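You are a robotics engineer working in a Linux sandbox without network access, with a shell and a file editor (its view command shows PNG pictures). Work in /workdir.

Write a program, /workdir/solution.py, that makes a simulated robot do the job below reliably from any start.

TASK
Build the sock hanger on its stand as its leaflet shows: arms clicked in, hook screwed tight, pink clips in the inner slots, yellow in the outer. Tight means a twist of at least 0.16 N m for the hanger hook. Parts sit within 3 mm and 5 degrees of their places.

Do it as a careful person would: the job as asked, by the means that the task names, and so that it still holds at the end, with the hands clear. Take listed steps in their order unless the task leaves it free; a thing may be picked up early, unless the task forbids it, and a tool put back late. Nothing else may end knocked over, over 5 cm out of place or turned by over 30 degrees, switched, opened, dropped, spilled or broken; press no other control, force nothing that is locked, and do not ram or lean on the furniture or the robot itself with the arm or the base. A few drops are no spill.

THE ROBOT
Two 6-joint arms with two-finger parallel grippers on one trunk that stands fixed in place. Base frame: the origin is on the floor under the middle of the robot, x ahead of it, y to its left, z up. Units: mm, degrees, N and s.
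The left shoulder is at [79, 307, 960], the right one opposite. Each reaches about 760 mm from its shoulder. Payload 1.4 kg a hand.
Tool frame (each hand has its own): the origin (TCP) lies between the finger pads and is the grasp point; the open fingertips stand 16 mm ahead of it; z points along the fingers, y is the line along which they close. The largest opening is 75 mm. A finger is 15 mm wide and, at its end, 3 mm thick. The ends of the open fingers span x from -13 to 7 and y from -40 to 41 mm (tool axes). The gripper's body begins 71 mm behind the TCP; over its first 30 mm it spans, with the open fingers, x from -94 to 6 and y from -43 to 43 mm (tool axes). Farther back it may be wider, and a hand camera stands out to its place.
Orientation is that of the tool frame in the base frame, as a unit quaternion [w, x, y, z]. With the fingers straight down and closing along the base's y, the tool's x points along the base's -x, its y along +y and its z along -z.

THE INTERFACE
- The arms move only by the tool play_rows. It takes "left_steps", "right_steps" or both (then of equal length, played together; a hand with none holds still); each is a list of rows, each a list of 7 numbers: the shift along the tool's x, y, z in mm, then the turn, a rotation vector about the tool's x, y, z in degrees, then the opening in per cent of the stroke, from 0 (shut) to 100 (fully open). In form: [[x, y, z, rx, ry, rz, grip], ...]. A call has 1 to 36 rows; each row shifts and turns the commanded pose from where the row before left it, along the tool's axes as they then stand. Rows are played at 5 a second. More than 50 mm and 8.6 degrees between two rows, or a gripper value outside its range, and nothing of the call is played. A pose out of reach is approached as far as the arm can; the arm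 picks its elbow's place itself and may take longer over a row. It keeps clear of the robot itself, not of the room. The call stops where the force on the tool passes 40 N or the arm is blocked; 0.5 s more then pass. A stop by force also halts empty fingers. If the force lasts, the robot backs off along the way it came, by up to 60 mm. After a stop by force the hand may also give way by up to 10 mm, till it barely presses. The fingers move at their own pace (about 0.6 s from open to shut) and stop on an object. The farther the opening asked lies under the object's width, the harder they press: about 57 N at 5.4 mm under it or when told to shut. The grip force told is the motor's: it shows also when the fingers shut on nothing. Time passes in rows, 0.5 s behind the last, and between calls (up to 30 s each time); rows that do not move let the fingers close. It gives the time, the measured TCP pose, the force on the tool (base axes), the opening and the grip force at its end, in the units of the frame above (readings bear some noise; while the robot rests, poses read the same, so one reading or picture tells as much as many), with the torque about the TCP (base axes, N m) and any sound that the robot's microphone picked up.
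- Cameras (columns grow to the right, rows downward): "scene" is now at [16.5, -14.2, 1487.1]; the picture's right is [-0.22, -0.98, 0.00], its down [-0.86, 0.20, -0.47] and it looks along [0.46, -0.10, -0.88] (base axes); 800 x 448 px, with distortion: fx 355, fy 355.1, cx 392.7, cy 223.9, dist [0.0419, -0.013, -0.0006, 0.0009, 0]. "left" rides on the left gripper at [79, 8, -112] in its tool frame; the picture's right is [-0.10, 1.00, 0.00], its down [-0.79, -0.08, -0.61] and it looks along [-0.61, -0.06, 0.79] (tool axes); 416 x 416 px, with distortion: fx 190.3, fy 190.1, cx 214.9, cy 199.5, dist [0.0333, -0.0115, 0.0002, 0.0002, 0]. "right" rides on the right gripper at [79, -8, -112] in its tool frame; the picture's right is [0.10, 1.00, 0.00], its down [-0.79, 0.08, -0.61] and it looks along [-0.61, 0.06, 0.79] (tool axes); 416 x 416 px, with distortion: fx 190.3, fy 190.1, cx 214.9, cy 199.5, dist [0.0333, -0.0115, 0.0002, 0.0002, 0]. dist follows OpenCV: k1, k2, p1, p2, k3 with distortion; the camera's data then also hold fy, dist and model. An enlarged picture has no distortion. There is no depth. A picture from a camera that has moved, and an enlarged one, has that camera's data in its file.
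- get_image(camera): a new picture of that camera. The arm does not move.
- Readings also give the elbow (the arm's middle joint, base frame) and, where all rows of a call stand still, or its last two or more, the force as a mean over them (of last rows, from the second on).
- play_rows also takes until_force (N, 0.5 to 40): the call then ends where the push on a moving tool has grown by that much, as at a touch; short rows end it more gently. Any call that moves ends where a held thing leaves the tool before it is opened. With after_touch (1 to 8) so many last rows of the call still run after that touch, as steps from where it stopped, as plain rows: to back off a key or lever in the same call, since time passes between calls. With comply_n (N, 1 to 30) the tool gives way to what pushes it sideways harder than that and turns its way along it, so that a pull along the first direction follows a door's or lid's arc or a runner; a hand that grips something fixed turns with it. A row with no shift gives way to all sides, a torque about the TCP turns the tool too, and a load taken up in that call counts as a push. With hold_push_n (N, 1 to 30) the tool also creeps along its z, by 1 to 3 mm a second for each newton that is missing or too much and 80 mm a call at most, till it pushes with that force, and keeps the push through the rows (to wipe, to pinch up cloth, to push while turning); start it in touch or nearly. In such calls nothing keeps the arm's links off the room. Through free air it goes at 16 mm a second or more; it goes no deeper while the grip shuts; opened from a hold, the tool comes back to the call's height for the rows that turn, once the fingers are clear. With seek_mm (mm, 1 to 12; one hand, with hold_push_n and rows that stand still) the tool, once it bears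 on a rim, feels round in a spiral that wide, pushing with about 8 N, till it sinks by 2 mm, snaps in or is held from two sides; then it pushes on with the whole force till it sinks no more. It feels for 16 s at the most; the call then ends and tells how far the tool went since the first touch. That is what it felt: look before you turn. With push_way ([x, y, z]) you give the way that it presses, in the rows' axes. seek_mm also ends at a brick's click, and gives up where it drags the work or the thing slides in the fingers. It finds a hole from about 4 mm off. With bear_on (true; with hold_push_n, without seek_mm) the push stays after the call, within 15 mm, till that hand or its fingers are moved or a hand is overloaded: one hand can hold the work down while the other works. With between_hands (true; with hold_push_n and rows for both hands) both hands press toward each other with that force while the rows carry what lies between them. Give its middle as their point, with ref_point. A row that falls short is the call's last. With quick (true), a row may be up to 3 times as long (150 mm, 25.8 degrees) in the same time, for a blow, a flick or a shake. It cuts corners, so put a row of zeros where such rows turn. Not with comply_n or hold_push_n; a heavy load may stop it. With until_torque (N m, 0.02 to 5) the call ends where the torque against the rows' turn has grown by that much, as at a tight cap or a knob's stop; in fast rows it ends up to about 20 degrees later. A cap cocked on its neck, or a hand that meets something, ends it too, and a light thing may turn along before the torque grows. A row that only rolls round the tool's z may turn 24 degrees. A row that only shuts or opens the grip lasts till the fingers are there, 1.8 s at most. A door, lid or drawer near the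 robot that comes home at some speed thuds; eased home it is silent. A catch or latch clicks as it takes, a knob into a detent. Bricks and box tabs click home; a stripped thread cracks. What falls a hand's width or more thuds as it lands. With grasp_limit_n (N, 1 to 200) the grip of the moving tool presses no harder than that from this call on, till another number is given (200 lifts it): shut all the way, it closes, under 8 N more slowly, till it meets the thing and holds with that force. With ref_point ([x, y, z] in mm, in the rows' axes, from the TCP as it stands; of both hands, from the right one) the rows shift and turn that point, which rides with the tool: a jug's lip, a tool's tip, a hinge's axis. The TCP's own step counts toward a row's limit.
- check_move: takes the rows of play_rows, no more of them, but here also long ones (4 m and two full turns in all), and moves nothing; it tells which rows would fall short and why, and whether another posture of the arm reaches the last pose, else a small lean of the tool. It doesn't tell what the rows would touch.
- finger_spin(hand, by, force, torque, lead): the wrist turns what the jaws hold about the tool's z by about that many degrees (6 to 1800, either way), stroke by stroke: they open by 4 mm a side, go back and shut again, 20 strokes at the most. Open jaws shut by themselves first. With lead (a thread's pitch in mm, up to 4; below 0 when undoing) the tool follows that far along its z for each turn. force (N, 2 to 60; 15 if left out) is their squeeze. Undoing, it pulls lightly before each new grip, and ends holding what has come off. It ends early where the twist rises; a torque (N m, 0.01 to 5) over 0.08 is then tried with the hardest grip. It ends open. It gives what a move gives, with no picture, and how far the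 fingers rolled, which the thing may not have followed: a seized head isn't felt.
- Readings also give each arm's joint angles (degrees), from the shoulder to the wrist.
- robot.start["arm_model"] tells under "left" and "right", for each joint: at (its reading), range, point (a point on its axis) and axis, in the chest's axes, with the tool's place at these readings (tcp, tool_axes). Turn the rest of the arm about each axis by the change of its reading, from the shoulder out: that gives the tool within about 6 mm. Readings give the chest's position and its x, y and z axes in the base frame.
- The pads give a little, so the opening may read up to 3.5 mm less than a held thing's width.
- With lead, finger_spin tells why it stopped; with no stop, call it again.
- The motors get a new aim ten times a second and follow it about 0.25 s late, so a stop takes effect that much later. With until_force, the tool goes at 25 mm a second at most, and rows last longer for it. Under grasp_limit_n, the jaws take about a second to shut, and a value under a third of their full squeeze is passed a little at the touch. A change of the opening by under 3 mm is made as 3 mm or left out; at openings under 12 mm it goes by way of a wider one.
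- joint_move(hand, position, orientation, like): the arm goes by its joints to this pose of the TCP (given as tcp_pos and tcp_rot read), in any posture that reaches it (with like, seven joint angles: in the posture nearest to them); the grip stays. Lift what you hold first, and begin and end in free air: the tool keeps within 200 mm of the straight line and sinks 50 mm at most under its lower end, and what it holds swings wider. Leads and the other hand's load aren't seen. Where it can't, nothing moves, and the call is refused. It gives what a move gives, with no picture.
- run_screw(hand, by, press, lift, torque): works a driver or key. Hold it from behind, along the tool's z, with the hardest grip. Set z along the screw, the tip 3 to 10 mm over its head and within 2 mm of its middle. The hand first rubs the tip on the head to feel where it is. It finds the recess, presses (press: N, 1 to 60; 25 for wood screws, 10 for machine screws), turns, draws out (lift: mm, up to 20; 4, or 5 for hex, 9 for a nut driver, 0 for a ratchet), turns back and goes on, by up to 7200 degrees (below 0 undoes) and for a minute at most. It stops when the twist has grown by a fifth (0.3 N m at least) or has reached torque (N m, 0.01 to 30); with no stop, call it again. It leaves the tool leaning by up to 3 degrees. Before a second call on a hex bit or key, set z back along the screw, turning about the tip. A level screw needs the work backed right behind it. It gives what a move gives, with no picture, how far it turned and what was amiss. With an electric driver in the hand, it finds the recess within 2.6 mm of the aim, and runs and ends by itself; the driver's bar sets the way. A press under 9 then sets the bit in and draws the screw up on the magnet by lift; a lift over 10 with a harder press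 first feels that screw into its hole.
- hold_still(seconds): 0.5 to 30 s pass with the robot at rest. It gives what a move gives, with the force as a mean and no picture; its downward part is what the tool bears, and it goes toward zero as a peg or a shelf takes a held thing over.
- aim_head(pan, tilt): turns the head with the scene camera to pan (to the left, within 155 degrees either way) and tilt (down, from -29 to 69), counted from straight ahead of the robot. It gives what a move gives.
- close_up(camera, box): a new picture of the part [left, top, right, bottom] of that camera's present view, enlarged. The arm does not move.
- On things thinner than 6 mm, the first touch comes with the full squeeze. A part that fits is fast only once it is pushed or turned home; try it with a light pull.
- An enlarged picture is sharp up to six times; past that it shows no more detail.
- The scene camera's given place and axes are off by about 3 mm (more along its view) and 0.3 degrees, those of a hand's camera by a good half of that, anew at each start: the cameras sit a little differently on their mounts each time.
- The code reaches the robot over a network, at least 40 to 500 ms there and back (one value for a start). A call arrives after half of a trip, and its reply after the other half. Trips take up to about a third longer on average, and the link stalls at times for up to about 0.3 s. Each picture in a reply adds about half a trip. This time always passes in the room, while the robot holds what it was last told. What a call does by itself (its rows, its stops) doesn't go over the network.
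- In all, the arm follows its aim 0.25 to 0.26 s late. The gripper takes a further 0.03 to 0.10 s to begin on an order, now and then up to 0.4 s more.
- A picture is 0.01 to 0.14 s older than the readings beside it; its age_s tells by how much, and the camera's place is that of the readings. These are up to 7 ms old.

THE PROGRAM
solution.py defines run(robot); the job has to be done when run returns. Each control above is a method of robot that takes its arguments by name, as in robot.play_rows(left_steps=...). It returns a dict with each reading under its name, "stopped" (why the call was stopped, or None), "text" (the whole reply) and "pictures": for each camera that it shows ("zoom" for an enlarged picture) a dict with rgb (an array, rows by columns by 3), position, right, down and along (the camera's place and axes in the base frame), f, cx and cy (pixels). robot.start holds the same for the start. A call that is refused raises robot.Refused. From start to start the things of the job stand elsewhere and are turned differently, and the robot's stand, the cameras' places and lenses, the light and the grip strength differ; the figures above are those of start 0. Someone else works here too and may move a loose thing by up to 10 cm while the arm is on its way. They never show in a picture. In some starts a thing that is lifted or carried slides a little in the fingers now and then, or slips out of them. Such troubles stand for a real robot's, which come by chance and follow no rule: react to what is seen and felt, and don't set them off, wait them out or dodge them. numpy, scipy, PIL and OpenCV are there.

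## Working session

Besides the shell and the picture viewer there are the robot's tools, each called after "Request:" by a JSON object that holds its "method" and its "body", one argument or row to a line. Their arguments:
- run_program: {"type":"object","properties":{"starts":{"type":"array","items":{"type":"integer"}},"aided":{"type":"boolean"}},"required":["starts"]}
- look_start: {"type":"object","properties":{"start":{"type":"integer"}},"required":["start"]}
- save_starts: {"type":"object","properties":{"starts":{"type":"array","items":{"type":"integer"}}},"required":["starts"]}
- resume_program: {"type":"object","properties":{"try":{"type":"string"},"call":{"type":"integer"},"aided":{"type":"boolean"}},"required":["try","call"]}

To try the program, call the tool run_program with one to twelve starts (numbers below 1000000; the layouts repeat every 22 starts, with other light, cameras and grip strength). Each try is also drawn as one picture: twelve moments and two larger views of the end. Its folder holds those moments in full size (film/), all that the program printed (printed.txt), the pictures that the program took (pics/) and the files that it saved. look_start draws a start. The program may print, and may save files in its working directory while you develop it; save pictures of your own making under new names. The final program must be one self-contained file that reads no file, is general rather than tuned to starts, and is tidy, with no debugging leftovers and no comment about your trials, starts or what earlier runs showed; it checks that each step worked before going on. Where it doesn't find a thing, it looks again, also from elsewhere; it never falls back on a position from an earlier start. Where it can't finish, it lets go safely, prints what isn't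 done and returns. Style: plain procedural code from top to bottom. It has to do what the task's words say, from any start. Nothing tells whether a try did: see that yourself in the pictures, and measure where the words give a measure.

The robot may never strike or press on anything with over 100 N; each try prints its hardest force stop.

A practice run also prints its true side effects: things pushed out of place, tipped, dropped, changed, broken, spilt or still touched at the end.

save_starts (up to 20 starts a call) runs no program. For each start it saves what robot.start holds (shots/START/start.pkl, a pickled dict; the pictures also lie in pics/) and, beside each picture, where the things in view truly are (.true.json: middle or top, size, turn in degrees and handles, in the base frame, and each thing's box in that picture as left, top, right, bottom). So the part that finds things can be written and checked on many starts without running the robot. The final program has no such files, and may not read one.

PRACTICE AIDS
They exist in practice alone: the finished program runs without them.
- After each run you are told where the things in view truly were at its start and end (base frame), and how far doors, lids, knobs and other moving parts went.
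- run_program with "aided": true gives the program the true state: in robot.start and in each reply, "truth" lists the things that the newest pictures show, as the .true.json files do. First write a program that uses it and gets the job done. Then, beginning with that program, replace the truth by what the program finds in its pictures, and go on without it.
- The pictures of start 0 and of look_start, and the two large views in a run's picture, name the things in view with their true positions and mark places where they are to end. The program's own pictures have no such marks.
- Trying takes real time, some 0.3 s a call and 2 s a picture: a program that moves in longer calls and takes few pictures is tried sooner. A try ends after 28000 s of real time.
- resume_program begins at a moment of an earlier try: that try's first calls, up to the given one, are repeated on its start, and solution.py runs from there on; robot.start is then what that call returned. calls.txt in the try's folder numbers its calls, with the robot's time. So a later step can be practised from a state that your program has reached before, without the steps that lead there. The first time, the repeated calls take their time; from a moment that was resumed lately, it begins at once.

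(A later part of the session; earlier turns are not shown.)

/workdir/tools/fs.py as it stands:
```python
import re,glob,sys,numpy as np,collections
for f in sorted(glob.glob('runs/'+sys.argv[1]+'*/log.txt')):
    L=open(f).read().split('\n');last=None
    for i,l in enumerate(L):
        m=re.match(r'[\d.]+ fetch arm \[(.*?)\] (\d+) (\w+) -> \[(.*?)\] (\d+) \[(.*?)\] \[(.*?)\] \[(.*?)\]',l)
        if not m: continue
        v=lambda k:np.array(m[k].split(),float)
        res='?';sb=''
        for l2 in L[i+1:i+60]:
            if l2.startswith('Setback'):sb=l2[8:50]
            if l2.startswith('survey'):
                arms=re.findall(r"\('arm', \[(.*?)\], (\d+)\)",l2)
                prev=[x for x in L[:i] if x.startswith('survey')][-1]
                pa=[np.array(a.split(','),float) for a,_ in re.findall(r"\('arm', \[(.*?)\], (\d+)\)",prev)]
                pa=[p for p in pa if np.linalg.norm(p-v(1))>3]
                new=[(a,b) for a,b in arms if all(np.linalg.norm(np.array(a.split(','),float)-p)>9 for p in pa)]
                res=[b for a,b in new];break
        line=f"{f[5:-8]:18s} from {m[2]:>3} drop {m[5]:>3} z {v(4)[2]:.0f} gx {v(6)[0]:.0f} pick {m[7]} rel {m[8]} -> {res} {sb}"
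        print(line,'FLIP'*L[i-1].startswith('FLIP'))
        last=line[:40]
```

```bash
cd /workdir; python3 tools/fs.py 051; grep -c TOSS runs/051*/log.txt; grep -n "'arm', 0" runs/049_start58/log.txt | cut -c1-130 | awk 'NR<4||NR%4==0' | head -30
```

```text
051_start49        from   0 drop   6 z 734 gx 21 pick  0.26 -0.97 rel  0.25 -0.96 -> ['6']  
051_start49        from 179 drop 116 z 735 gx 40 pick -0.   -0.91 rel  0.9  -0.39 -> ['90']  
051_start49        from  90 drop  28 z 733 gx 56 pick -0.   -0.98 rel  0.88 -0.45 -> ['5']  
051_start49        from 179 drop 116 z 735 gx 21 pick -0.   -0.98 rel -0.85 -0.36 -> ['179']  the arm part is not seen in the fingers 
051_start49        from 179 drop 116 z 735 gx 56 pick  0.   -0.91 rel -0.9  -0.39 -> ['179']  
051_start49        from 179 drop 116 z 735 gx 100 pick -0.   -0.91 rel -0.9  -0.39 -> ['180']  
051_start49        from 180 drop 116 z 735 gx 21 pick  0.   -0.98 rel -0.9  -0.42 -> ['179']  
051_start49        from 179 drop 116 z 735 gx 100 pick -0.   -0.98 rel -0.9  -0.42 -> ['179']  
051_start49        from 179 drop 116 z 732 gx 21 pick  0. -1. rel -0.84 -0.45 -> ['179']  
051_start49        from 179 drop 116 z 732 gx 56 pick -0.   -0.98 rel -0.89 -0.44 -> ['179']  the arm part is not where it was seen 
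051_start49        from 179 drop 116 z 735 gx 56 pick -0.   -0.81 rel  0.85 -0.17 -> ['179']  
051_start49        from 179 drop 116 z 732 gx 56 pick  0. -1. rel -0.89 -0.45 -> ['179']  
051_start49        from 179 drop 116 z 732 gx 56 pick -0. -1. rel -0.89 -0.45 -> ['180']  
051_start49        from 180 drop 116 z 732 gx 40 pick -0. -1. rel -0.9  -0.44 -> ['179']  
051_start49        from 179 drop 116 z 732 gx 56 pick -0. -1. rel -0.89 -0.45 -> ['179']  
051_start49        from 179 drop 116 z 732 gx 21 pick -0. -1. rel -0.89 -0.45 -> ['180']  
051_start49        from 179 drop 116 z 735 gx 21 pick  0.   -0.98 rel -0.9  -0.42 -> ['179']  
051_start49        from 180 drop 116 z 735 gx 56 pick -0.   -0.98 rel  0.9  -0.43 -> ['179']  
051_start49        from 179 drop 116 z 735 gx 100 pick -0. -1. rel -0.9  -0.43 -> ['179']  
051_start49        from 179 drop 116 z 735 gx 40 pick -0.   -0.98 rel  0.9  -0.42 -> ['179']  
051_start49        from 179 drop 116 z 735 gx 21 pick  0.   -0.98 rel  0.9  -0.42 -> ['179']  
051_start49        from 179 drop 116 z 732 gx 40 pick  0. -1. rel -0.89 -0.45 -> ['180']  
051_start49        from  90 drop  28 z 734 gx 40 pick  0.   -0.98 rel  0.88 -0.47 -> ['5']  
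051_start49        from 179 drop 116 z 735 gx 21 pick -0. -1. rel -0.9  -0.43 -> ['179']  
051_start49        from 180 drop 116 z 735 gx 40 pick -0.   -0.98 rel  0.9  -0.43 -> ['179']  
051_start49        from 179 drop 116 z 735 gx 100 pick -0.   -0.98 rel -0.9  -0.42 -> ['179']  
051_start49        from 179 drop 116 z 732 gx 21 pick  0. -1. rel -0.89 -0.45 -> ['179']  
051_start49        from 179 drop 116 z 732 gx 40 pick -0. -1. rel -0.9  -0.44 -> ['180']  
051_start54        from   1 drop   6 z 734 gx 21 pick -0.5  -0.87 rel -0.52 -0.85 -> ['6']  
051_start54        from  73 drop   6 z 734 gx 103 pick  0.26 -0.78 rel -0.17 -0.77 -> ['104']  the arm part is not where it was seen 
051_start54        from  73 drop   6 z 734 gx 103 pick  0.26 -0.78 rel -0.17 -0.76 -> ['103']  the arm part is not where it was seen 
051_start54        from   6 drop   6 z 734 gx 56 pick -0.26 -0.78 rel -0.25 -0.78 -> ['6']  
051_start54        from 104 drop  32 z 733 gx 86 pick -0.26 -0.65 rel -0.95  0.16 -> ['74']  the arm part is not where it was seen 
051_start54        from 108 drop  32 z 733 gx 86 pick -0.26 -0.65 rel -0.94  0.27 -> ['72']  the arm part is not where it was seen 
051_start54        from 104 drop  32 z 733 gx 86 pick -0.26 -0.65 rel -0.96  0.15 -> ?  the arm part is not where it was seen 
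051_start55        from   5 drop   6 z 734 gx 21 pick  0.26 -0.97 rel  0.25 -0.97 -> ['5']  
051_start55        from  90 drop  28 z 734 gx 56 pick  0. -1. rel -0.88 -0.47 -> ['90']  
051_start55        from  90 drop  28 z 734 gx 56 pick  0. -1. rel -0.88 -0.47 -> ['90']  
051_start55        from  90 drop  28 z 734 gx 56 pick  0.26 -0.94 rel  0.97 -0.24 -> ['1', '90']  the arm part is not where it was seen 
051_start55        from  90 drop  32 z 733 gx 100 pick  0. -1. rel -0.85 -0.53 -> ['90']  
051_start55        from  90 drop  28 z 734 gx 56 pick -0.   -0.98 rel  0.88 -0.48 -> ['5']  
051_start55        from 179 drop 116 z 735 gx 56 pick  0. -1. rel  0.9  -0.43 -> ['179']  
051_start55        from 179 drop 116 z 735 gx 21 pick -0. -1. rel  0.9  -0.43 -> ['180']  
051_start55        from 180 drop 116 z 735 gx 40 pick -0. -1. rel  0.9  -0.43 -> ['180']  
051_start55        from 180 drop 116 z 735 gx 21 pick -0.26 -0.97 rel -0.98 -0.18 -> ['180']  
051_start55        from 180 drop 116 z 735 gx 40 pick -0.26 -0.97 rel -0.98 -0.19 -> ['179']  
051_start55        from 179 drop 116 z 735 gx 100 pick  0.26 -0.97 rel  0.98 -0.19 -> ['179']  
051_start55        from   5 drop   6 z 734 gx 100 pick -0.   -0.91 rel -0.01 -0.92 -> ['6']  
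051_start55        from  90 drop  32 z 733 gx 100 pick -0.   -0.98 rel  0.85 -0.53 -> ['6']  
051_start55        from 179 drop 116 z 735 gx 56 pick -0.   -0.91 rel  0.9 -0.4 -> ['179']  
051_start55        from 179 drop 116 z 735 gx 100 pick -0.   -0.98 rel  0.9  -0.42 -> ['179']  
051_start55        from 179 drop 116 z 732 gx 100 pick -0.   -0.98 rel -0.9  -0.43 -> ['179']  
051_start55        from 179 drop 116 z 732 gx 56 pick  0. -1. rel -0.89 -0.45 -> ['179']  
051_start55        from 179 drop 116 z 735 gx 40 pick  0. -1. rel  0.9  -0.43 -> ['90']  
051_start55        from  90 drop  32 z 733 gx 100 pick -0.   -0.98 rel  0.84 -0.51 -> ['56']  
051_start55        from  56 drop   6 z 734 gx 100 pick -0.26 -0.88 rel  0.57 -0.52 -> ['90']  the part sits so in the fingers that its  
051_start55        from   8 drop   6 z 734 gx 21 pick -0.5  -0.85 rel -0.47 -0.86 -> ['6']  
051_start55        from  90 drop  28 z 733 gx 40 pick  0.   -0.98 rel -0.88 -0.48 -> ['1', '40']  
051_start55        from  40 drop   6 z 734 gx 102 pick -0.   -0.67 rel  0.17 -0.98 -> ?  the arm part is not where it was seen 
051_start56        from   1 drop   6 z 734 gx 100 pick -0.   -0.91 rel  0.01 -0.87 -> ['6']  
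051_start56        from 179 drop 116 z 735 gx 40 pick  0.   -0.91 rel -0.9  -0.39 -> ['179']  
051_start56        from 179 drop 116 z 735 gx 40 pick  0.   -0.81 rel -0.85 -0.17 -> ['179']  
051_start56        from 179 drop 116 z 735 gx 40 pick  0.   -0.81 rel -0.84 -0.18 -> ['179']  
051_start56        from 179 drop 116 z 735 gx 21 pick  0.   -0.91 rel -0.9  -0.39 -> ['179']  
051_start56        from  90 drop  32 z 733 gx 119 pick  0.   -0.91 rel -0.85 -0.53 -> ['90']  the arm part is not where it was seen 
051_start56        from  90 drop   6 z 734 gx 102 pick -0.5 -0.7 rel  0.66 -0.64 -> ['90']  the arm part is not where it was seen 
051_start56        from  59 drop   6 z 734 gx 41 pick  0.   -0.98 rel  0.47 -0.58 -> ['60']  the arm part is not where it was seen 
051_start56        from  60 drop   6 z 734 gx 41 pick  0.   -0.98 rel  0.46 -0.58 -> ['59']  the arm part is not where it was seen 
051_start56        from  57 drop   6 z 734 gx 41 pick  0.   -0.98 rel  0.4  -0.62 -> ?  the arm part is not where it was seen 
051_start58        from 180 drop 116 z 735 gx 40 pick  0.   -0.98 rel  0.9  -0.42 -> ['179']  
051_start58        from 179 drop 116 z 732 gx 40 pick  0. -1. rel -0.89 -0.45 -> ['180', '5']  
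051_start58        from 180 drop 116 z 732 gx 56 pick  0. -1. rel -0.9  -0.44 -> ['180']  
051_start58        from 180 drop 116 z 732 gx 56 pick  0. -1. rel -0.9  -0.44 -> ['180']  
051_start58        from 180 drop 116 z 732 gx 40 pick  0. -1. rel -0.9  -0.44 -> ['180']  
051_start58        from 180 drop 116 z 735 gx 21 pick  0.   -0.98 rel  0.9  -0.43 -> ['180']  
051_start58        from  90 drop  32 z 733 gx 84 pick  0. -1. rel -0.85 -0.53 -> ['6']  
051_start58        from 180 drop 116 z 735 gx 21 pick  0.   -0.98 rel  0.9  -0.42 -> ['180']  
051_start58        from 180 drop 116 z 732 gx 100 pick  0.   -0.98 rel -0.9  -0.44 -> ['180']  
051_start58        from 180 drop 116 z 732 gx 21 pick  0. -1. rel -0.9  -0.44 -> ['179']  
051_start58        from 179 drop 116 z 735 gx 21 pick  0.   -0.98 rel -0.9  -0.42 -> ['179']  
051_start58        from 179 drop 116 z 735 gx 40 pick  0.   -0.98 rel -0.9  -0.42 -> ['179']  
051_start58        from   6 drop   6 z 734 gx 100 pick -0. -1. rel -0.01 -1.   -> ['6']  
051_start58        from 180 drop 116 z 735 gx 100 pick  0.   -0.91 rel -0.9  -0.39 -> ['179']  
051_start58        from 179 drop 116 z 735 gx 40 pick  0.   -0.98 rel -0.9  -0.42 -> ['90']  
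051_start58        from  90 drop  32 z 733 gx 100 pick  0.   -0.91 rel -0.85 -0.5  -> ['5']  
051_start58        from 179 drop 116 z 735 gx 21 pick  0.   -0.98 rel  0.9  -0.42 -> ['180']  
051_start58        from 180 drop 116 z 732 gx 56 pick  0. -1. rel -0.9  -0.44 -> ['180']  
051_start58        from 180 drop 116 z 732 gx 56 pick  0. -1. rel -0.9  -0.44 -> ['180']  
051_start58        from 180 drop 116 z 732 gx 40 pick  0. -1. rel -0.9  -0.44 -> ['180']  
051_start58        from 180 drop 116 z 735 gx 40 pick  0.   -0.98 rel  0.9  -0.43 -> ['180']  
051_start58        from 180 drop 116 z 732 gx 40 pick  0. -1. rel -0.9  -0.44 -> ['180']  
051_start58        from 180 drop 116 z 735 gx 21 pick  0.   -0.98 rel  0.9  -0.43 -> ['180']  
051_start58        from 180 drop 116 z 735 gx 40 pick  0.   -0.98 rel  0.9  -0.43 -> ['180']  
051_start58        from 180 drop 116 z 732 gx 56 pick  0. -1. rel -0.9  -0.44 -> ['180']  
051_start58        from 180 drop 116 z 732 gx 40 pick  0. -1. rel -0.9  -0.44 -> ['180']  
051_start58        from 180 drop 116 z 732 gx 21 pick  0. -1. rel -0.9  -0.44 -> ['180']  
051_start58        from 180 drop 116 z 732 gx 40 pick  0. -1. rel -0.9  -0.44 -> ['90']  
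051_start58        from  90 drop  32 z 733 gx 84 pick  0. -1. rel -0.85 -0.52 -> ['90']  
051_start58        from  90 drop  32 z 733 gx 100 pick  0. -1. rel -0.85 -0.53 -> ['90']  
051_start58        from  90 drop  28 z 734 gx 56 pick  0.26 -0.97 rel -0.72 -0.69 -> ['90']  
051_start58        from  90 drop  28 z 734 gx 40 pick -0.26 -0.97 rel -0.94 -0.23 -> ?  the arm part is not seen in the fingers 
051_start62        from 180 drop 116 z 735 gx 40 pick  0. -1. rel  0.9  -0.43 -> ['179']  
051_start62        from 179 drop 116 z 735 gx 56 pick -0. -1. rel  0.9  -0.43 -> ['180']  
051_start62        from 180 drop 116 z 735 gx 56 pick -0. -1. rel  0.9  -0.43 -> ['180']  
051_start62        from 180 drop 116 z 735 gx 56 pick -0. -1. rel  0.9  -0.43 -> ['180']  the arm part is not where it was seen 
051_start62        from  90 drop   6 z 734 gx 42 pick -0.5 -0.7 rel  0.62 -0.68 -> ['89']  the arm part is not where it was seen 
051_start62        from  91 drop   6 z 734 gx 101 pick  0.5  -0.85 rel -0.65 -0.43 -> ['89']  the arm part is not where it was seen 
051_start62        from  89 drop   6 z 734 gx 42 pick -0.5 -0.7 rel  0.62 -0.69 -> ['93']  the arm part is not where it was seen 
051_start62        from  89 drop   6 z 734 gx 102 pick -0.5 -0.7 rel  0.61 -0.69 -> ['90']  the arm part is not where it was seen 
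051_start62        from   6 drop   6 z 734 gx 100 pick -0.26 -0.78 rel -0.25 -0.79 -> ['6']  
051_start62        from  89 drop   6 z 733 gx 41 pick -0.5  -0.79 rel  0.57 -0.64 -> ?  the arm part is not where it was seen 
051_start63        from 179 drop 116 z 735 gx 21 pick -0.   -0.98 rel -0.9  -0.42 -> ['179']  
051_start63        from 179 drop 116 z 735 gx 56 pick -0. -1. rel  0.9  -0.43 -> ['179']  
051_start63        from 179 drop 116 z 735 gx 21 pick -0.   -0.98 rel  0.9  -0.42 -> ['179']  
051_start63        from 179 drop 116 z 735 gx 40 pick  0.   -0.91 rel -0.9  -0.39 -> ['89']  
051_start63        from  89 drop  32 z 733 gx 84 pick -0. -1. rel  0.84 -0.54 -> ['5']  
051_start63        from 179 drop 116 z 735 gx 56 pick  0. -1. rel  0.91 -0.42 -> ['180']  
051_start63        from 180 drop 116 z 735 gx 56 pick  0.   -0.98 rel  0.9  -0.43 -> ['179']  
051_start63        from 179 drop 116 z 735 gx 100 pick -0.   -0.98 rel  0.9  -0.42 -> ['179']  
051_start63        from 179 drop 116 z 735 gx 40 pick  0. -1. rel  0.9  -0.43 -> ['179']  
051_start63        from 179 drop 116 z 735 gx 21 pick  0. -1. rel  0.9  -0.43 -> ['179']  
051_start63        from 179 drop 116 z 735 gx 56 pick  0.   -0.98 rel  0.9  -0.42 -> ['179']  
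051_start63        from   1 drop   6 z 734 gx 100 pick  0.   -0.81 rel  0.01 -0.75 -> ?  the arm part is not where it was seen 
051_start63        from 179 drop 116 z 735 gx 21 pick  0. -1. rel  0.91 -0.42 -> ['180']  
051_start63        from 180 drop 116 z 735 gx 21 pick  0. -1. rel  0.9  -0.44 -> ['179']  
051_start63        from 179 drop 116 z 732 gx 100 pick  0.26 -0.97 rel -0.75 -0.67 -> ['90']  
051_start63        from  90 drop  32 z 733 gx 100 pick -0. -1. rel -0.85 -0.53 -> ['89']  
051_start63        from  89 drop  28 z 734 gx 40 pick -0.   -0.98 rel  0.88 -0.48 -> ['5']  
051_start63        from 179 drop 116 z 735 gx 56 pick -0.   -0.91 rel  0.91 -0.39 -> ['179']  
051_start64        from 179 drop 116 z 735 gx 40 pick  0. -1. rel  0.9  -0.43 -> ['90']  
051_start64        from  90 drop  28 z 733 gx 56 pick  0. -1. rel  0.88 -0.47 -> ['6']  
051_start64        from 179 drop 116 z 735 gx 40 pick  0. -1. rel -0.9  -0.43 -> []  
051_start64        from 180 drop 116 z 735 gx 40 pick  0. -1. rel -0.9  -0.43 -> ['179']  
051_start64        from 179 drop 116 z 735 gx 21 pick -0. -1. rel -0.9  -0.43 -> ['179']  
051_start64        from 179 drop 116 z 735 gx 21 pick  0. -1. rel -0.9  -0.43 -> ['91']  
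051_start64        from  91 drop  32 z 733 gx 40 pick  0. -1. rel -0.85 -0.52 -> ['5']  
051_start64        from 179 drop 116 z 735 gx 21 pick -0. -1. rel -0.9  -0.43 -> ['180']  
051_start64        from 180 drop 116 z 735 gx 40 pick  0.   -0.98 rel -0.9  -0.42 -> ['180']  
051_start64        from 180 drop 116 z 735 gx 40 pick  0. -1. rel -0.9  -0.43 -> ['179']  
051_start64        from 179 drop 116 z 735 gx 40 pick  0.   -0.98 rel -0.9  -0.42 -> ['179']  
051_start64        from 179 drop 116 z 735 gx 100 pick  0.   -0.98 rel -0.9  -0.42 -> ['179']  
051_start64        from 179 drop 116 z 732 gx 40 pick  0. -1. rel  0.89 -0.45 -> ['179']  
runs/051_start49/log.txt:6
runs/051_start54/log.txt:3
runs/051_start55/log.txt:6
runs/051_start56/log.txt:4
runs/051_start58/log.txt:6
runs/051_start62/log.txt:6
runs/051_start63/log.txt:5
runs/051_start64/log.txt:6
37:130.8 arm table [398. -28. 733.] right -> pocket ('arm', 0)   30 15 [3.5, 0.3, 0.0, 0.0, 0.0, 3.0]
74:   check ('arm', 0) 0.93 476 [ 0.59 -0.17  0.1  -0.1   0.15  0.26]
110:   check ('arm', 0) 0.94 475 [ 0.37 -0.57  0.1  -0.15  0.12  0.65]
131:   check ('arm', 0) 0.93 475 [ 0.34 -0.59  0.1  -0.19  0.11  0.66]
213:   check ('arm', 0) 0.9 473 [ 0.43 -0.24  0.03 -0.23  0.09  0.56]
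292:   check ('arm', 0) 0.89 473 [ 0.43 -0.25  0.03 -0.24  0.13  0.57]
371:   check ('arm', 0) 0.87 476 [ 0.39  1.06  0.12 -0.21  0.1  -2.43]
455:   check ('arm', 0) 0.82 477 [ 0.28  1.32  0.04 -0.29  0.11 -3.75]
533:   check ('arm', 0) 0.83 477 [ 0.29  1.35  0.03 -0.3   0.12 -3.77]
615:   check ('arm', 0) 0.83 477 [ 0.32  1.35  0.05 -0.26  0.13 -3.78]
694:   check ('arm', 0) 0.82 477 [ 0.31  1.37  0.03 -0.26  0.11 -3.81]
996:   check ('arm', 0) 0.89 434 [ 0.25  1.38  0.3  -0.44  0.14 -3.91]
1313:   check ('arm', 0) 0.78 437 [-0.36  1.02  0.21 -0.42 -0.11 -3.52]
1463:   check ('arm', 0) 0.81 438 [-0.02  1.11  0.22 -0.38  0.19 -3.73]
1567:   check ('arm', 0) 0.83 438 [-0.11  1.15  0.21 -0.37  0.11 -3.73]
```

```bash
cd /workdir; ls tools; grep -l "pano" tools/*.py; cat tools/sv.py 2>/dev/null | head -40
```

```text
b2.py
ba.py
base.py
build.sh
cal1.py
cal2.py
cl.py
clipfit.py
d1.py
dev.py
dr.py
e1.py
e2.py
e3.py
e4.py
e5.py
fe.py
final.sh
fing.py
fit.py
fits.py
fs.py
hookfit.py
hubs.pkl
kin0.py
lay.py
lf.py
lg.sh
mc.py
mk.sh
mont.py
mounts.pkl
mv.py
one.sh
ov.sh
p1.py
p10.py
p11.py
p12.py
p13.py
p2.py
p3.py
p4.py
p5.py
p6.py
p7.py
p8.py
p9.py
pu.py
r1.py
r2.py
r3.py
resume.sh
shots.py
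sub.py
t1.py
t10.py
t2.py
t3.py
t4.py
t5.py
t6.py
t7.py
t8.py
t9.py
tv.py
yw.py
yw2.py
yw3.py
tools/cl.py
tools/dev.py
tools/p7.py
tools/pu.py
```

```bash
cd /workdir; ls; wc -l src/*; cat src/25_kit.py src/30_fit.py
```

```text
__pycache__
exp
pics
runs
shots
solution.py
src
src_c10
src_c11
src_c12
src_c13
src_c14
src_c8
src_c9
start0
tools
   202 src/10_geom.py
   180 src/20_shape.py
    69 src/25_kit.py
   119 src/30_fit.py
   173 src/40_move.py
   114 src/50_start.py
   149 src/55_world.py
   300 src/60_survey.py
   300 src/70_plan.py
   204 src/75_carry.py
   494 src/80_build.py
  2304 total


# ---------------------------------------------------------------- the parts of the kit
# rests: a part's frames over a spot of the table, one for each way in which it can lie there.
# grips: the tool's frames in the part's frame, by heading and tilt; fine tells which leave the part untouched.
# stretches: spots where an odd grip or a fingertip can move a part that lies awkwardly; it is thin across its axis "long".

TABLE, HUB_TOP = 720.0, 809.5
TILTS = np.arange(-160, 161, 5)
ODD_THICK, ODD_WIDE = (3, 17), 30


def resting(shape, middle, up, height=0):
    frame = pose(turn=turn_onto(up, UP)) @ pose(-np.array(middle))
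    return raised(frame, height - apply(frame, shape[0][:, :3])[:, 2].min())


def part(shape, middle, ups, gap=1.6):
    return dict(shape=shape, bulk=cloud(shape, gap), points=cloud(shape, 2.2 * gap), middle=np.array(middle, float),
                rests=[resting(shape, middle, up[:3], *up[3:]) for up in ups])


def tumbled(kit, axis, rolls):
    """A part's frames where it has fallen on other things, with its long axis sloping or lifted off the table."""
    slopes = [(slope, 0) for slope in range(-60, 61, 12)] + list(itertools.product(range(-24, 25, 12), (15, 30, 45, 100)))
    return [resting(kit["shape"], kit["middle"], np.roll(rot((roll, 0, 0)) @ rot((0, slope, 0)) @ UP, axis), height)
            for roll in rolls for slope, height in slopes]


def pinch(spot, heading, tilt):
    """The tool's pose with the fingertips' middle on a spot, but no part of them over 5.5 mm below it."""
    tool = tool_pose(spot, heading, tilt) @ pose((0, 0, -12))
    return raised(tool, max(0, spot[2] - 5.5 - apply(tool, [(5.5, 0, 16), (-6, 0, 16)])[:, 2].min()))


def untouched(points, tools, width, margin=0):
    """For each of the tool's poses, whether the hand, opened so wide, is clear of some points."""
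    solids = [solid(corners) for corners in hand_parts(width)]
    return np.array([min(depth_in(p, solids[:2]).min(), depth_in(p, solids[2:]).min() - 4) > margin
                     for p in (apply(inv(tool), points) for tool in tools)], bool)


def grips(shape, spot, headings, thick, wide):
    """Grips on a spot where the part is so thick; the fingers come so wide apart."""
    frames = np.array([[pinch(spot, heading, tilt) for tilt in TILTS] for heading in headings])
    return dict(grips=frames, fine=np.array([untouched(shape[0][::4, :3], row, thick + 0.8) for row in frames]),
                spot=np.array(spot, float), thick=(thick - 4, thick + 1.5), wide=wide)


def squared(kind, grip):
    """An odd grip as it is once the part has turned its flat sides to the pads."""
    across = grip[:3, 1] * (1 - KIT[kind]["long"])
    pad = apply(grip, (0, 0, 12))
    return pose(pad, turn_onto(grip[:3, 1], across if kind == "hook" else across * (abs(across) == abs(across).max()))) @ pose(-pad) @ grip


KIT = dict(arm=dict(part(ARM, (75, 0, 0), [(0, 0, 1, 7.2), (-0.098, 0, 1), (0, 0, -1), (0, 1, 0), (0, -1, 0)]),
                    **grips(ARM, (27, 0, 8.3), (0, 180), 12, 28),
                    stretches=[(x, 0, 4.5) for x in (21, 40, 56, 84, 100, 118, 131)], long=EYE[0, :3]),
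           hook=dict(part(HOOK, (0, 0, 10), [(0, 0, 1), (0.29, -0.94, -0.19), (0.29, 0.94, -0.19)]),
                     **grips(HOOK, (0, 0, 8.2), range(0, 360, 10), 38, 64), stretches=[(0, 0, 6), (0, 0, 71.5)], long=EYE[0, :3]),
           pink=dict(part(CLIP, (0, 0, -30), [(0, 1, -0.02), (1, 0, -0.07)]),
                     **grips(CLIP, (0, 0, 8.2), range(0, 360, 5), 13, 28), stretches=[(0, 0, z) for z in (5, -38, -52, -66)], long=UP),
           block=part(BLOCK, (0, 0, 0), [(0, 0, 1)], 3.5))
KIT["yellow"] = KIT["pink"]
FALLEN = dict(arm=tumbled(KIT["arm"], 0, range(0, 360, 45)), hook=tumbled(KIT["hook"], 2, range(0, 360, 30)),
              pink=tumbled(KIT["pink"], 2, range(0, 180, 45)), yellow=tumbled(KIT["pink"], 2, range(0, 180, 45)))
COUNTS = dict(arm=6, hook=1, pink=6, yellow=6)
HUB_POINTS = cloud(joined(HUB, STAND), 1.8)

# ---------------------------------------------------------------- fitting shapes to pictures
# "view" is a shape's frame in the camera's frame; "cover" lists solids, in the camera's frame, that may hide it.

def hidden(points, eye, solids, margin):
    hit = np.zeros(len(points), bool)
    ways = eye - points
    for planes in solids:
        depth, rate = points @ planes[:, :3].T + planes[:, 3] - margin, ways @ planes[:, :3].T
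        cross = -depth / np.where(rate == 0, 1e-9, rate)
        hit |= np.where(rate < 0, cross, 0).max(1).clip(0) < np.where(rate >= 0, cross, 1).min(1).clip(None, 1)
    return hit


def in_sight(picture, shape, view, cover=(), border=4):
    """The edge points that should show: their rows, spots and normals in the picture."""
    edges = shape[0]
    eye = inv(view)[:3, 3]
    ways = eye - edges[:, :3]
    ways /= np.linalg.norm(ways, axis=1)[:, None]
    a, b = (ways * edges[:, 6:9]).sum(1), (ways * edges[:, 9:12]).sum(1)
    points = apply(view, edges[:, :3])
    rows = np.flatnonzero(((a * b < 0) | ((edges[:, 12] == 0) & (np.minimum(a, b) > 0.15))) & (points[:, 2] > 20))
    spots = pixels(picture, points[rows])
    rows = rows[((spots > border) & (spots < np.array(picture["rgb"].shape[1::-1]) - border)).all(1)]
    rows = rows[~hidden(edges[rows, :3], eye, shape[1], -0.15)]
    rows = rows[~hidden(points[rows], np.zeros(3), cover, 1.0)]
    spots = pixels(picture, points[rows])
    along = pixels(picture, apply(view, edges[rows, :3] + 0.3 * edges[rows, 3:6])) - spots
    length = np.linalg.norm(along, axis=1)
    plain = length * points[rows, 2] > 0.06 * picture["f"]
    return rows[plain], spots[plain], (along[plain] / length[plain, None])[:, ::-1] * (-1, 1)


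def toned(picture):
    """The picture smoothed, with its dark parts lifted."""
    if "toned" not in picture:
        picture["toned"] = 14 * np.sqrt(cv2.GaussianBlur(picture["rgb"].astype(np.float32), (0, 0), 0.8) + 20)
    return picture["toned"]


def nearest_edges(picture, spots, normals, span):
    """How far along its normal each spot is from an edge of the picture, and that edge's weight."""
    steps = np.arange(-span - 1, span + 1.01, 0.5)
    profile = 0
    for side in (-1.5, 0, 1.5):
        grid = ((spots + side * normals[:, ::-1] * (1, -1))[:, None] + steps[None, :, None] * normals[:, None]).astype(np.float32)
        profile = profile + cv2.remap(toned(picture), grid[..., 0], grid[..., 1], cv2.INTER_LINEAR, borderMode=cv2.BORDER_REPLICATE) / 3
    slope, steps = np.linalg.norm(profile[:, 2:] - profile[:, :-2], axis=2), steps[1:-1]
    peaks = (slope[:, 1:-1] >= slope[:, :-2]) & (slope[:, 1:-1] > slope[:, 2:])
    merit = peaks * np.minimum(slope[:, 1:-1], 18) * np.exp(-(steps[1:-1] / span) ** 2)
    i, j = np.arange(len(spots)), merit.argmax(1) + 1
    a, b, c = slope[i, j - 1], slope[i, j], slope[i, j + 1]
    offsets = steps[j] + np.clip(0.25 * (a - c) / np.minimum(a - 2 * b + c, -1e-6), -0.5, 0.5)
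    return offsets, np.clip((b - 2) / 8, 0, 1) * (merit.max(1) > 0)


def refine(picture, shape, view, cover=(), give=(10, 10, 10, 6, 6, 6), spans=(8, 6, 4, 3, 2, 2)):
    """Pulls a shape onto the picture's edges; give is how far (mm, degrees) it may be from view.

    Returns the new view, the share of its edges found, their count and the fit's information matrix."""
    step, stiffness = np.zeros(6), np.diag(1 / np.array(give, float) ** 2)
    for span in spans:
        now = nudged(view, step)
        rows, spots, normals = in_sight(picture, shape, now, cover)
        if len(rows) < 12:
            return dict(view=view, share=0.0, count=0, info=np.zeros((6, 6)))
        offsets, weights = nearest_edges(picture, spots, normals, span)
        points = shape[0][rows, :3]
        slopes = np.array([((pixels(picture, apply(nudged(view, step + d), points)) - spots) * normals).sum(1) / 0.01
                           for d in np.eye(6) * 0.01]).T
        change, scale = np.zeros(6), max(0.5, span / 4)
        for k in range(8):
            trust = 0.3 * weights / (1 + ((slopes @ change - offsets) / (scale * (3 if k < 2 else 1))) ** 2)
            info = slopes.T @ (slopes * trust[:, None])
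            change = np.linalg.solve(info + stiffness, slopes.T @ (trust * offsets) - stiffness @ step)
        step = step + change
    share = float(np.mean((abs(slopes @ change - offsets) < 1.2) & (weights > 0.15)))
    return dict(view=nudged(view, step), share=share, count=len(rows), info=info)


def edge_maps(picture, shrink):
    """For eight directions, how plainly the shrunk picture has an edge across each."""
    key = ("maps", shrink)
    if key not in picture:
        small = cv2.resize(toned(picture), None, fx=1 / shrink, fy=1 / shrink, interpolation=cv2.INTER_AREA)
        dx, dy = cv2.Sobel(small, cv2.CV_32F, 1, 0) / 4, cv2.Sobel(small, cv2.CV_32F, 0, 1) / 4
        slope = np.array([np.linalg.norm(dx * np.cos(a) + dy * np.sin(a), axis=2) for a in np.arange(8) * np.pi / 8], np.float32)
        plain = np.clip((slope - 2 * np.roll(slope, 4, 0) - 2) / 25, 0, 1)
        picture[key] = np.array([cv2.GaussianBlur(m, (0, 0), 1.0) for m in plain - 0.5 * plain.mean(0)])
    return picture[key]


def slide(picture, shape, view, cover, reach, shrink):
    """The best of all sideways shifts of a view, up to reach pixels: its merit and the shifted view."""
    rows, spots, normals = in_sight(picture, shape, view, cover, -reach / 2)
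    if len(rows) < 12:
        return -1.0, view
    pick = np.linspace(0, len(rows) - 1, min(len(rows), 240)).astype(int)
    n = int(reach / shrink) + 1
    maps = np.pad(edge_maps(picture, shrink), ((0, 0), (2 * n + 2,) * 2, (2 * n + 2,) * 2))
    cells = np.round((spots[pick] + 0.5) / shrink - 0.5).astype(int) + n + 2
    ways = np.round(np.arctan2(normals[pick, 1], normals[pick, 0]) * 8 / np.pi).astype(int) % 8
    merit = sum(maps[k, y:y + 2 * n + 1, x:x + 2 * n + 1] for k, (x, y) in zip(ways, cells)) / len(pick)
    shift = (np.array(np.unravel_index(merit.argmax(), merit.shape)[::-1]) - n) * shrink
    middle = apply(view, shape[0][rows, :3]).mean(0)
    way = rays(picture, pixels(picture, middle) + shift)[0]
    return float(merit.max() * np.sqrt(len(rows))), pose(unit(way) * size(middle) - middle) @ view


def search(picture, shape, views, reach, cover=(), give=(10, 10, 10, 6, 6, 6), grain=1.2):
    """The best fit among several guessed views, each of which may be off sideways by reach (mm)."""
    scale = picture["f"] / apply(views[0], shape[0][:, :3].mean(0))[2]
    shrink = int(np.clip(round(grain * scale), 1, 8))
    tries = sorted((slide(picture, shape, v, cover, reach * scale, shrink) for v in views), key=lambda t: -t[0])
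    spans = [s for s in (12, 8, 6, 4) if s <= 2 * shrink + 2] + [3, 3, 2, 2]
    fits = [refine(picture, shape, view, cover, give, spans) for _, view in tries[:2 + len(tries) // 8]]
    return max(fits, key=lambda fit: (fit["share"] - 0.3) * fit["count"])
```

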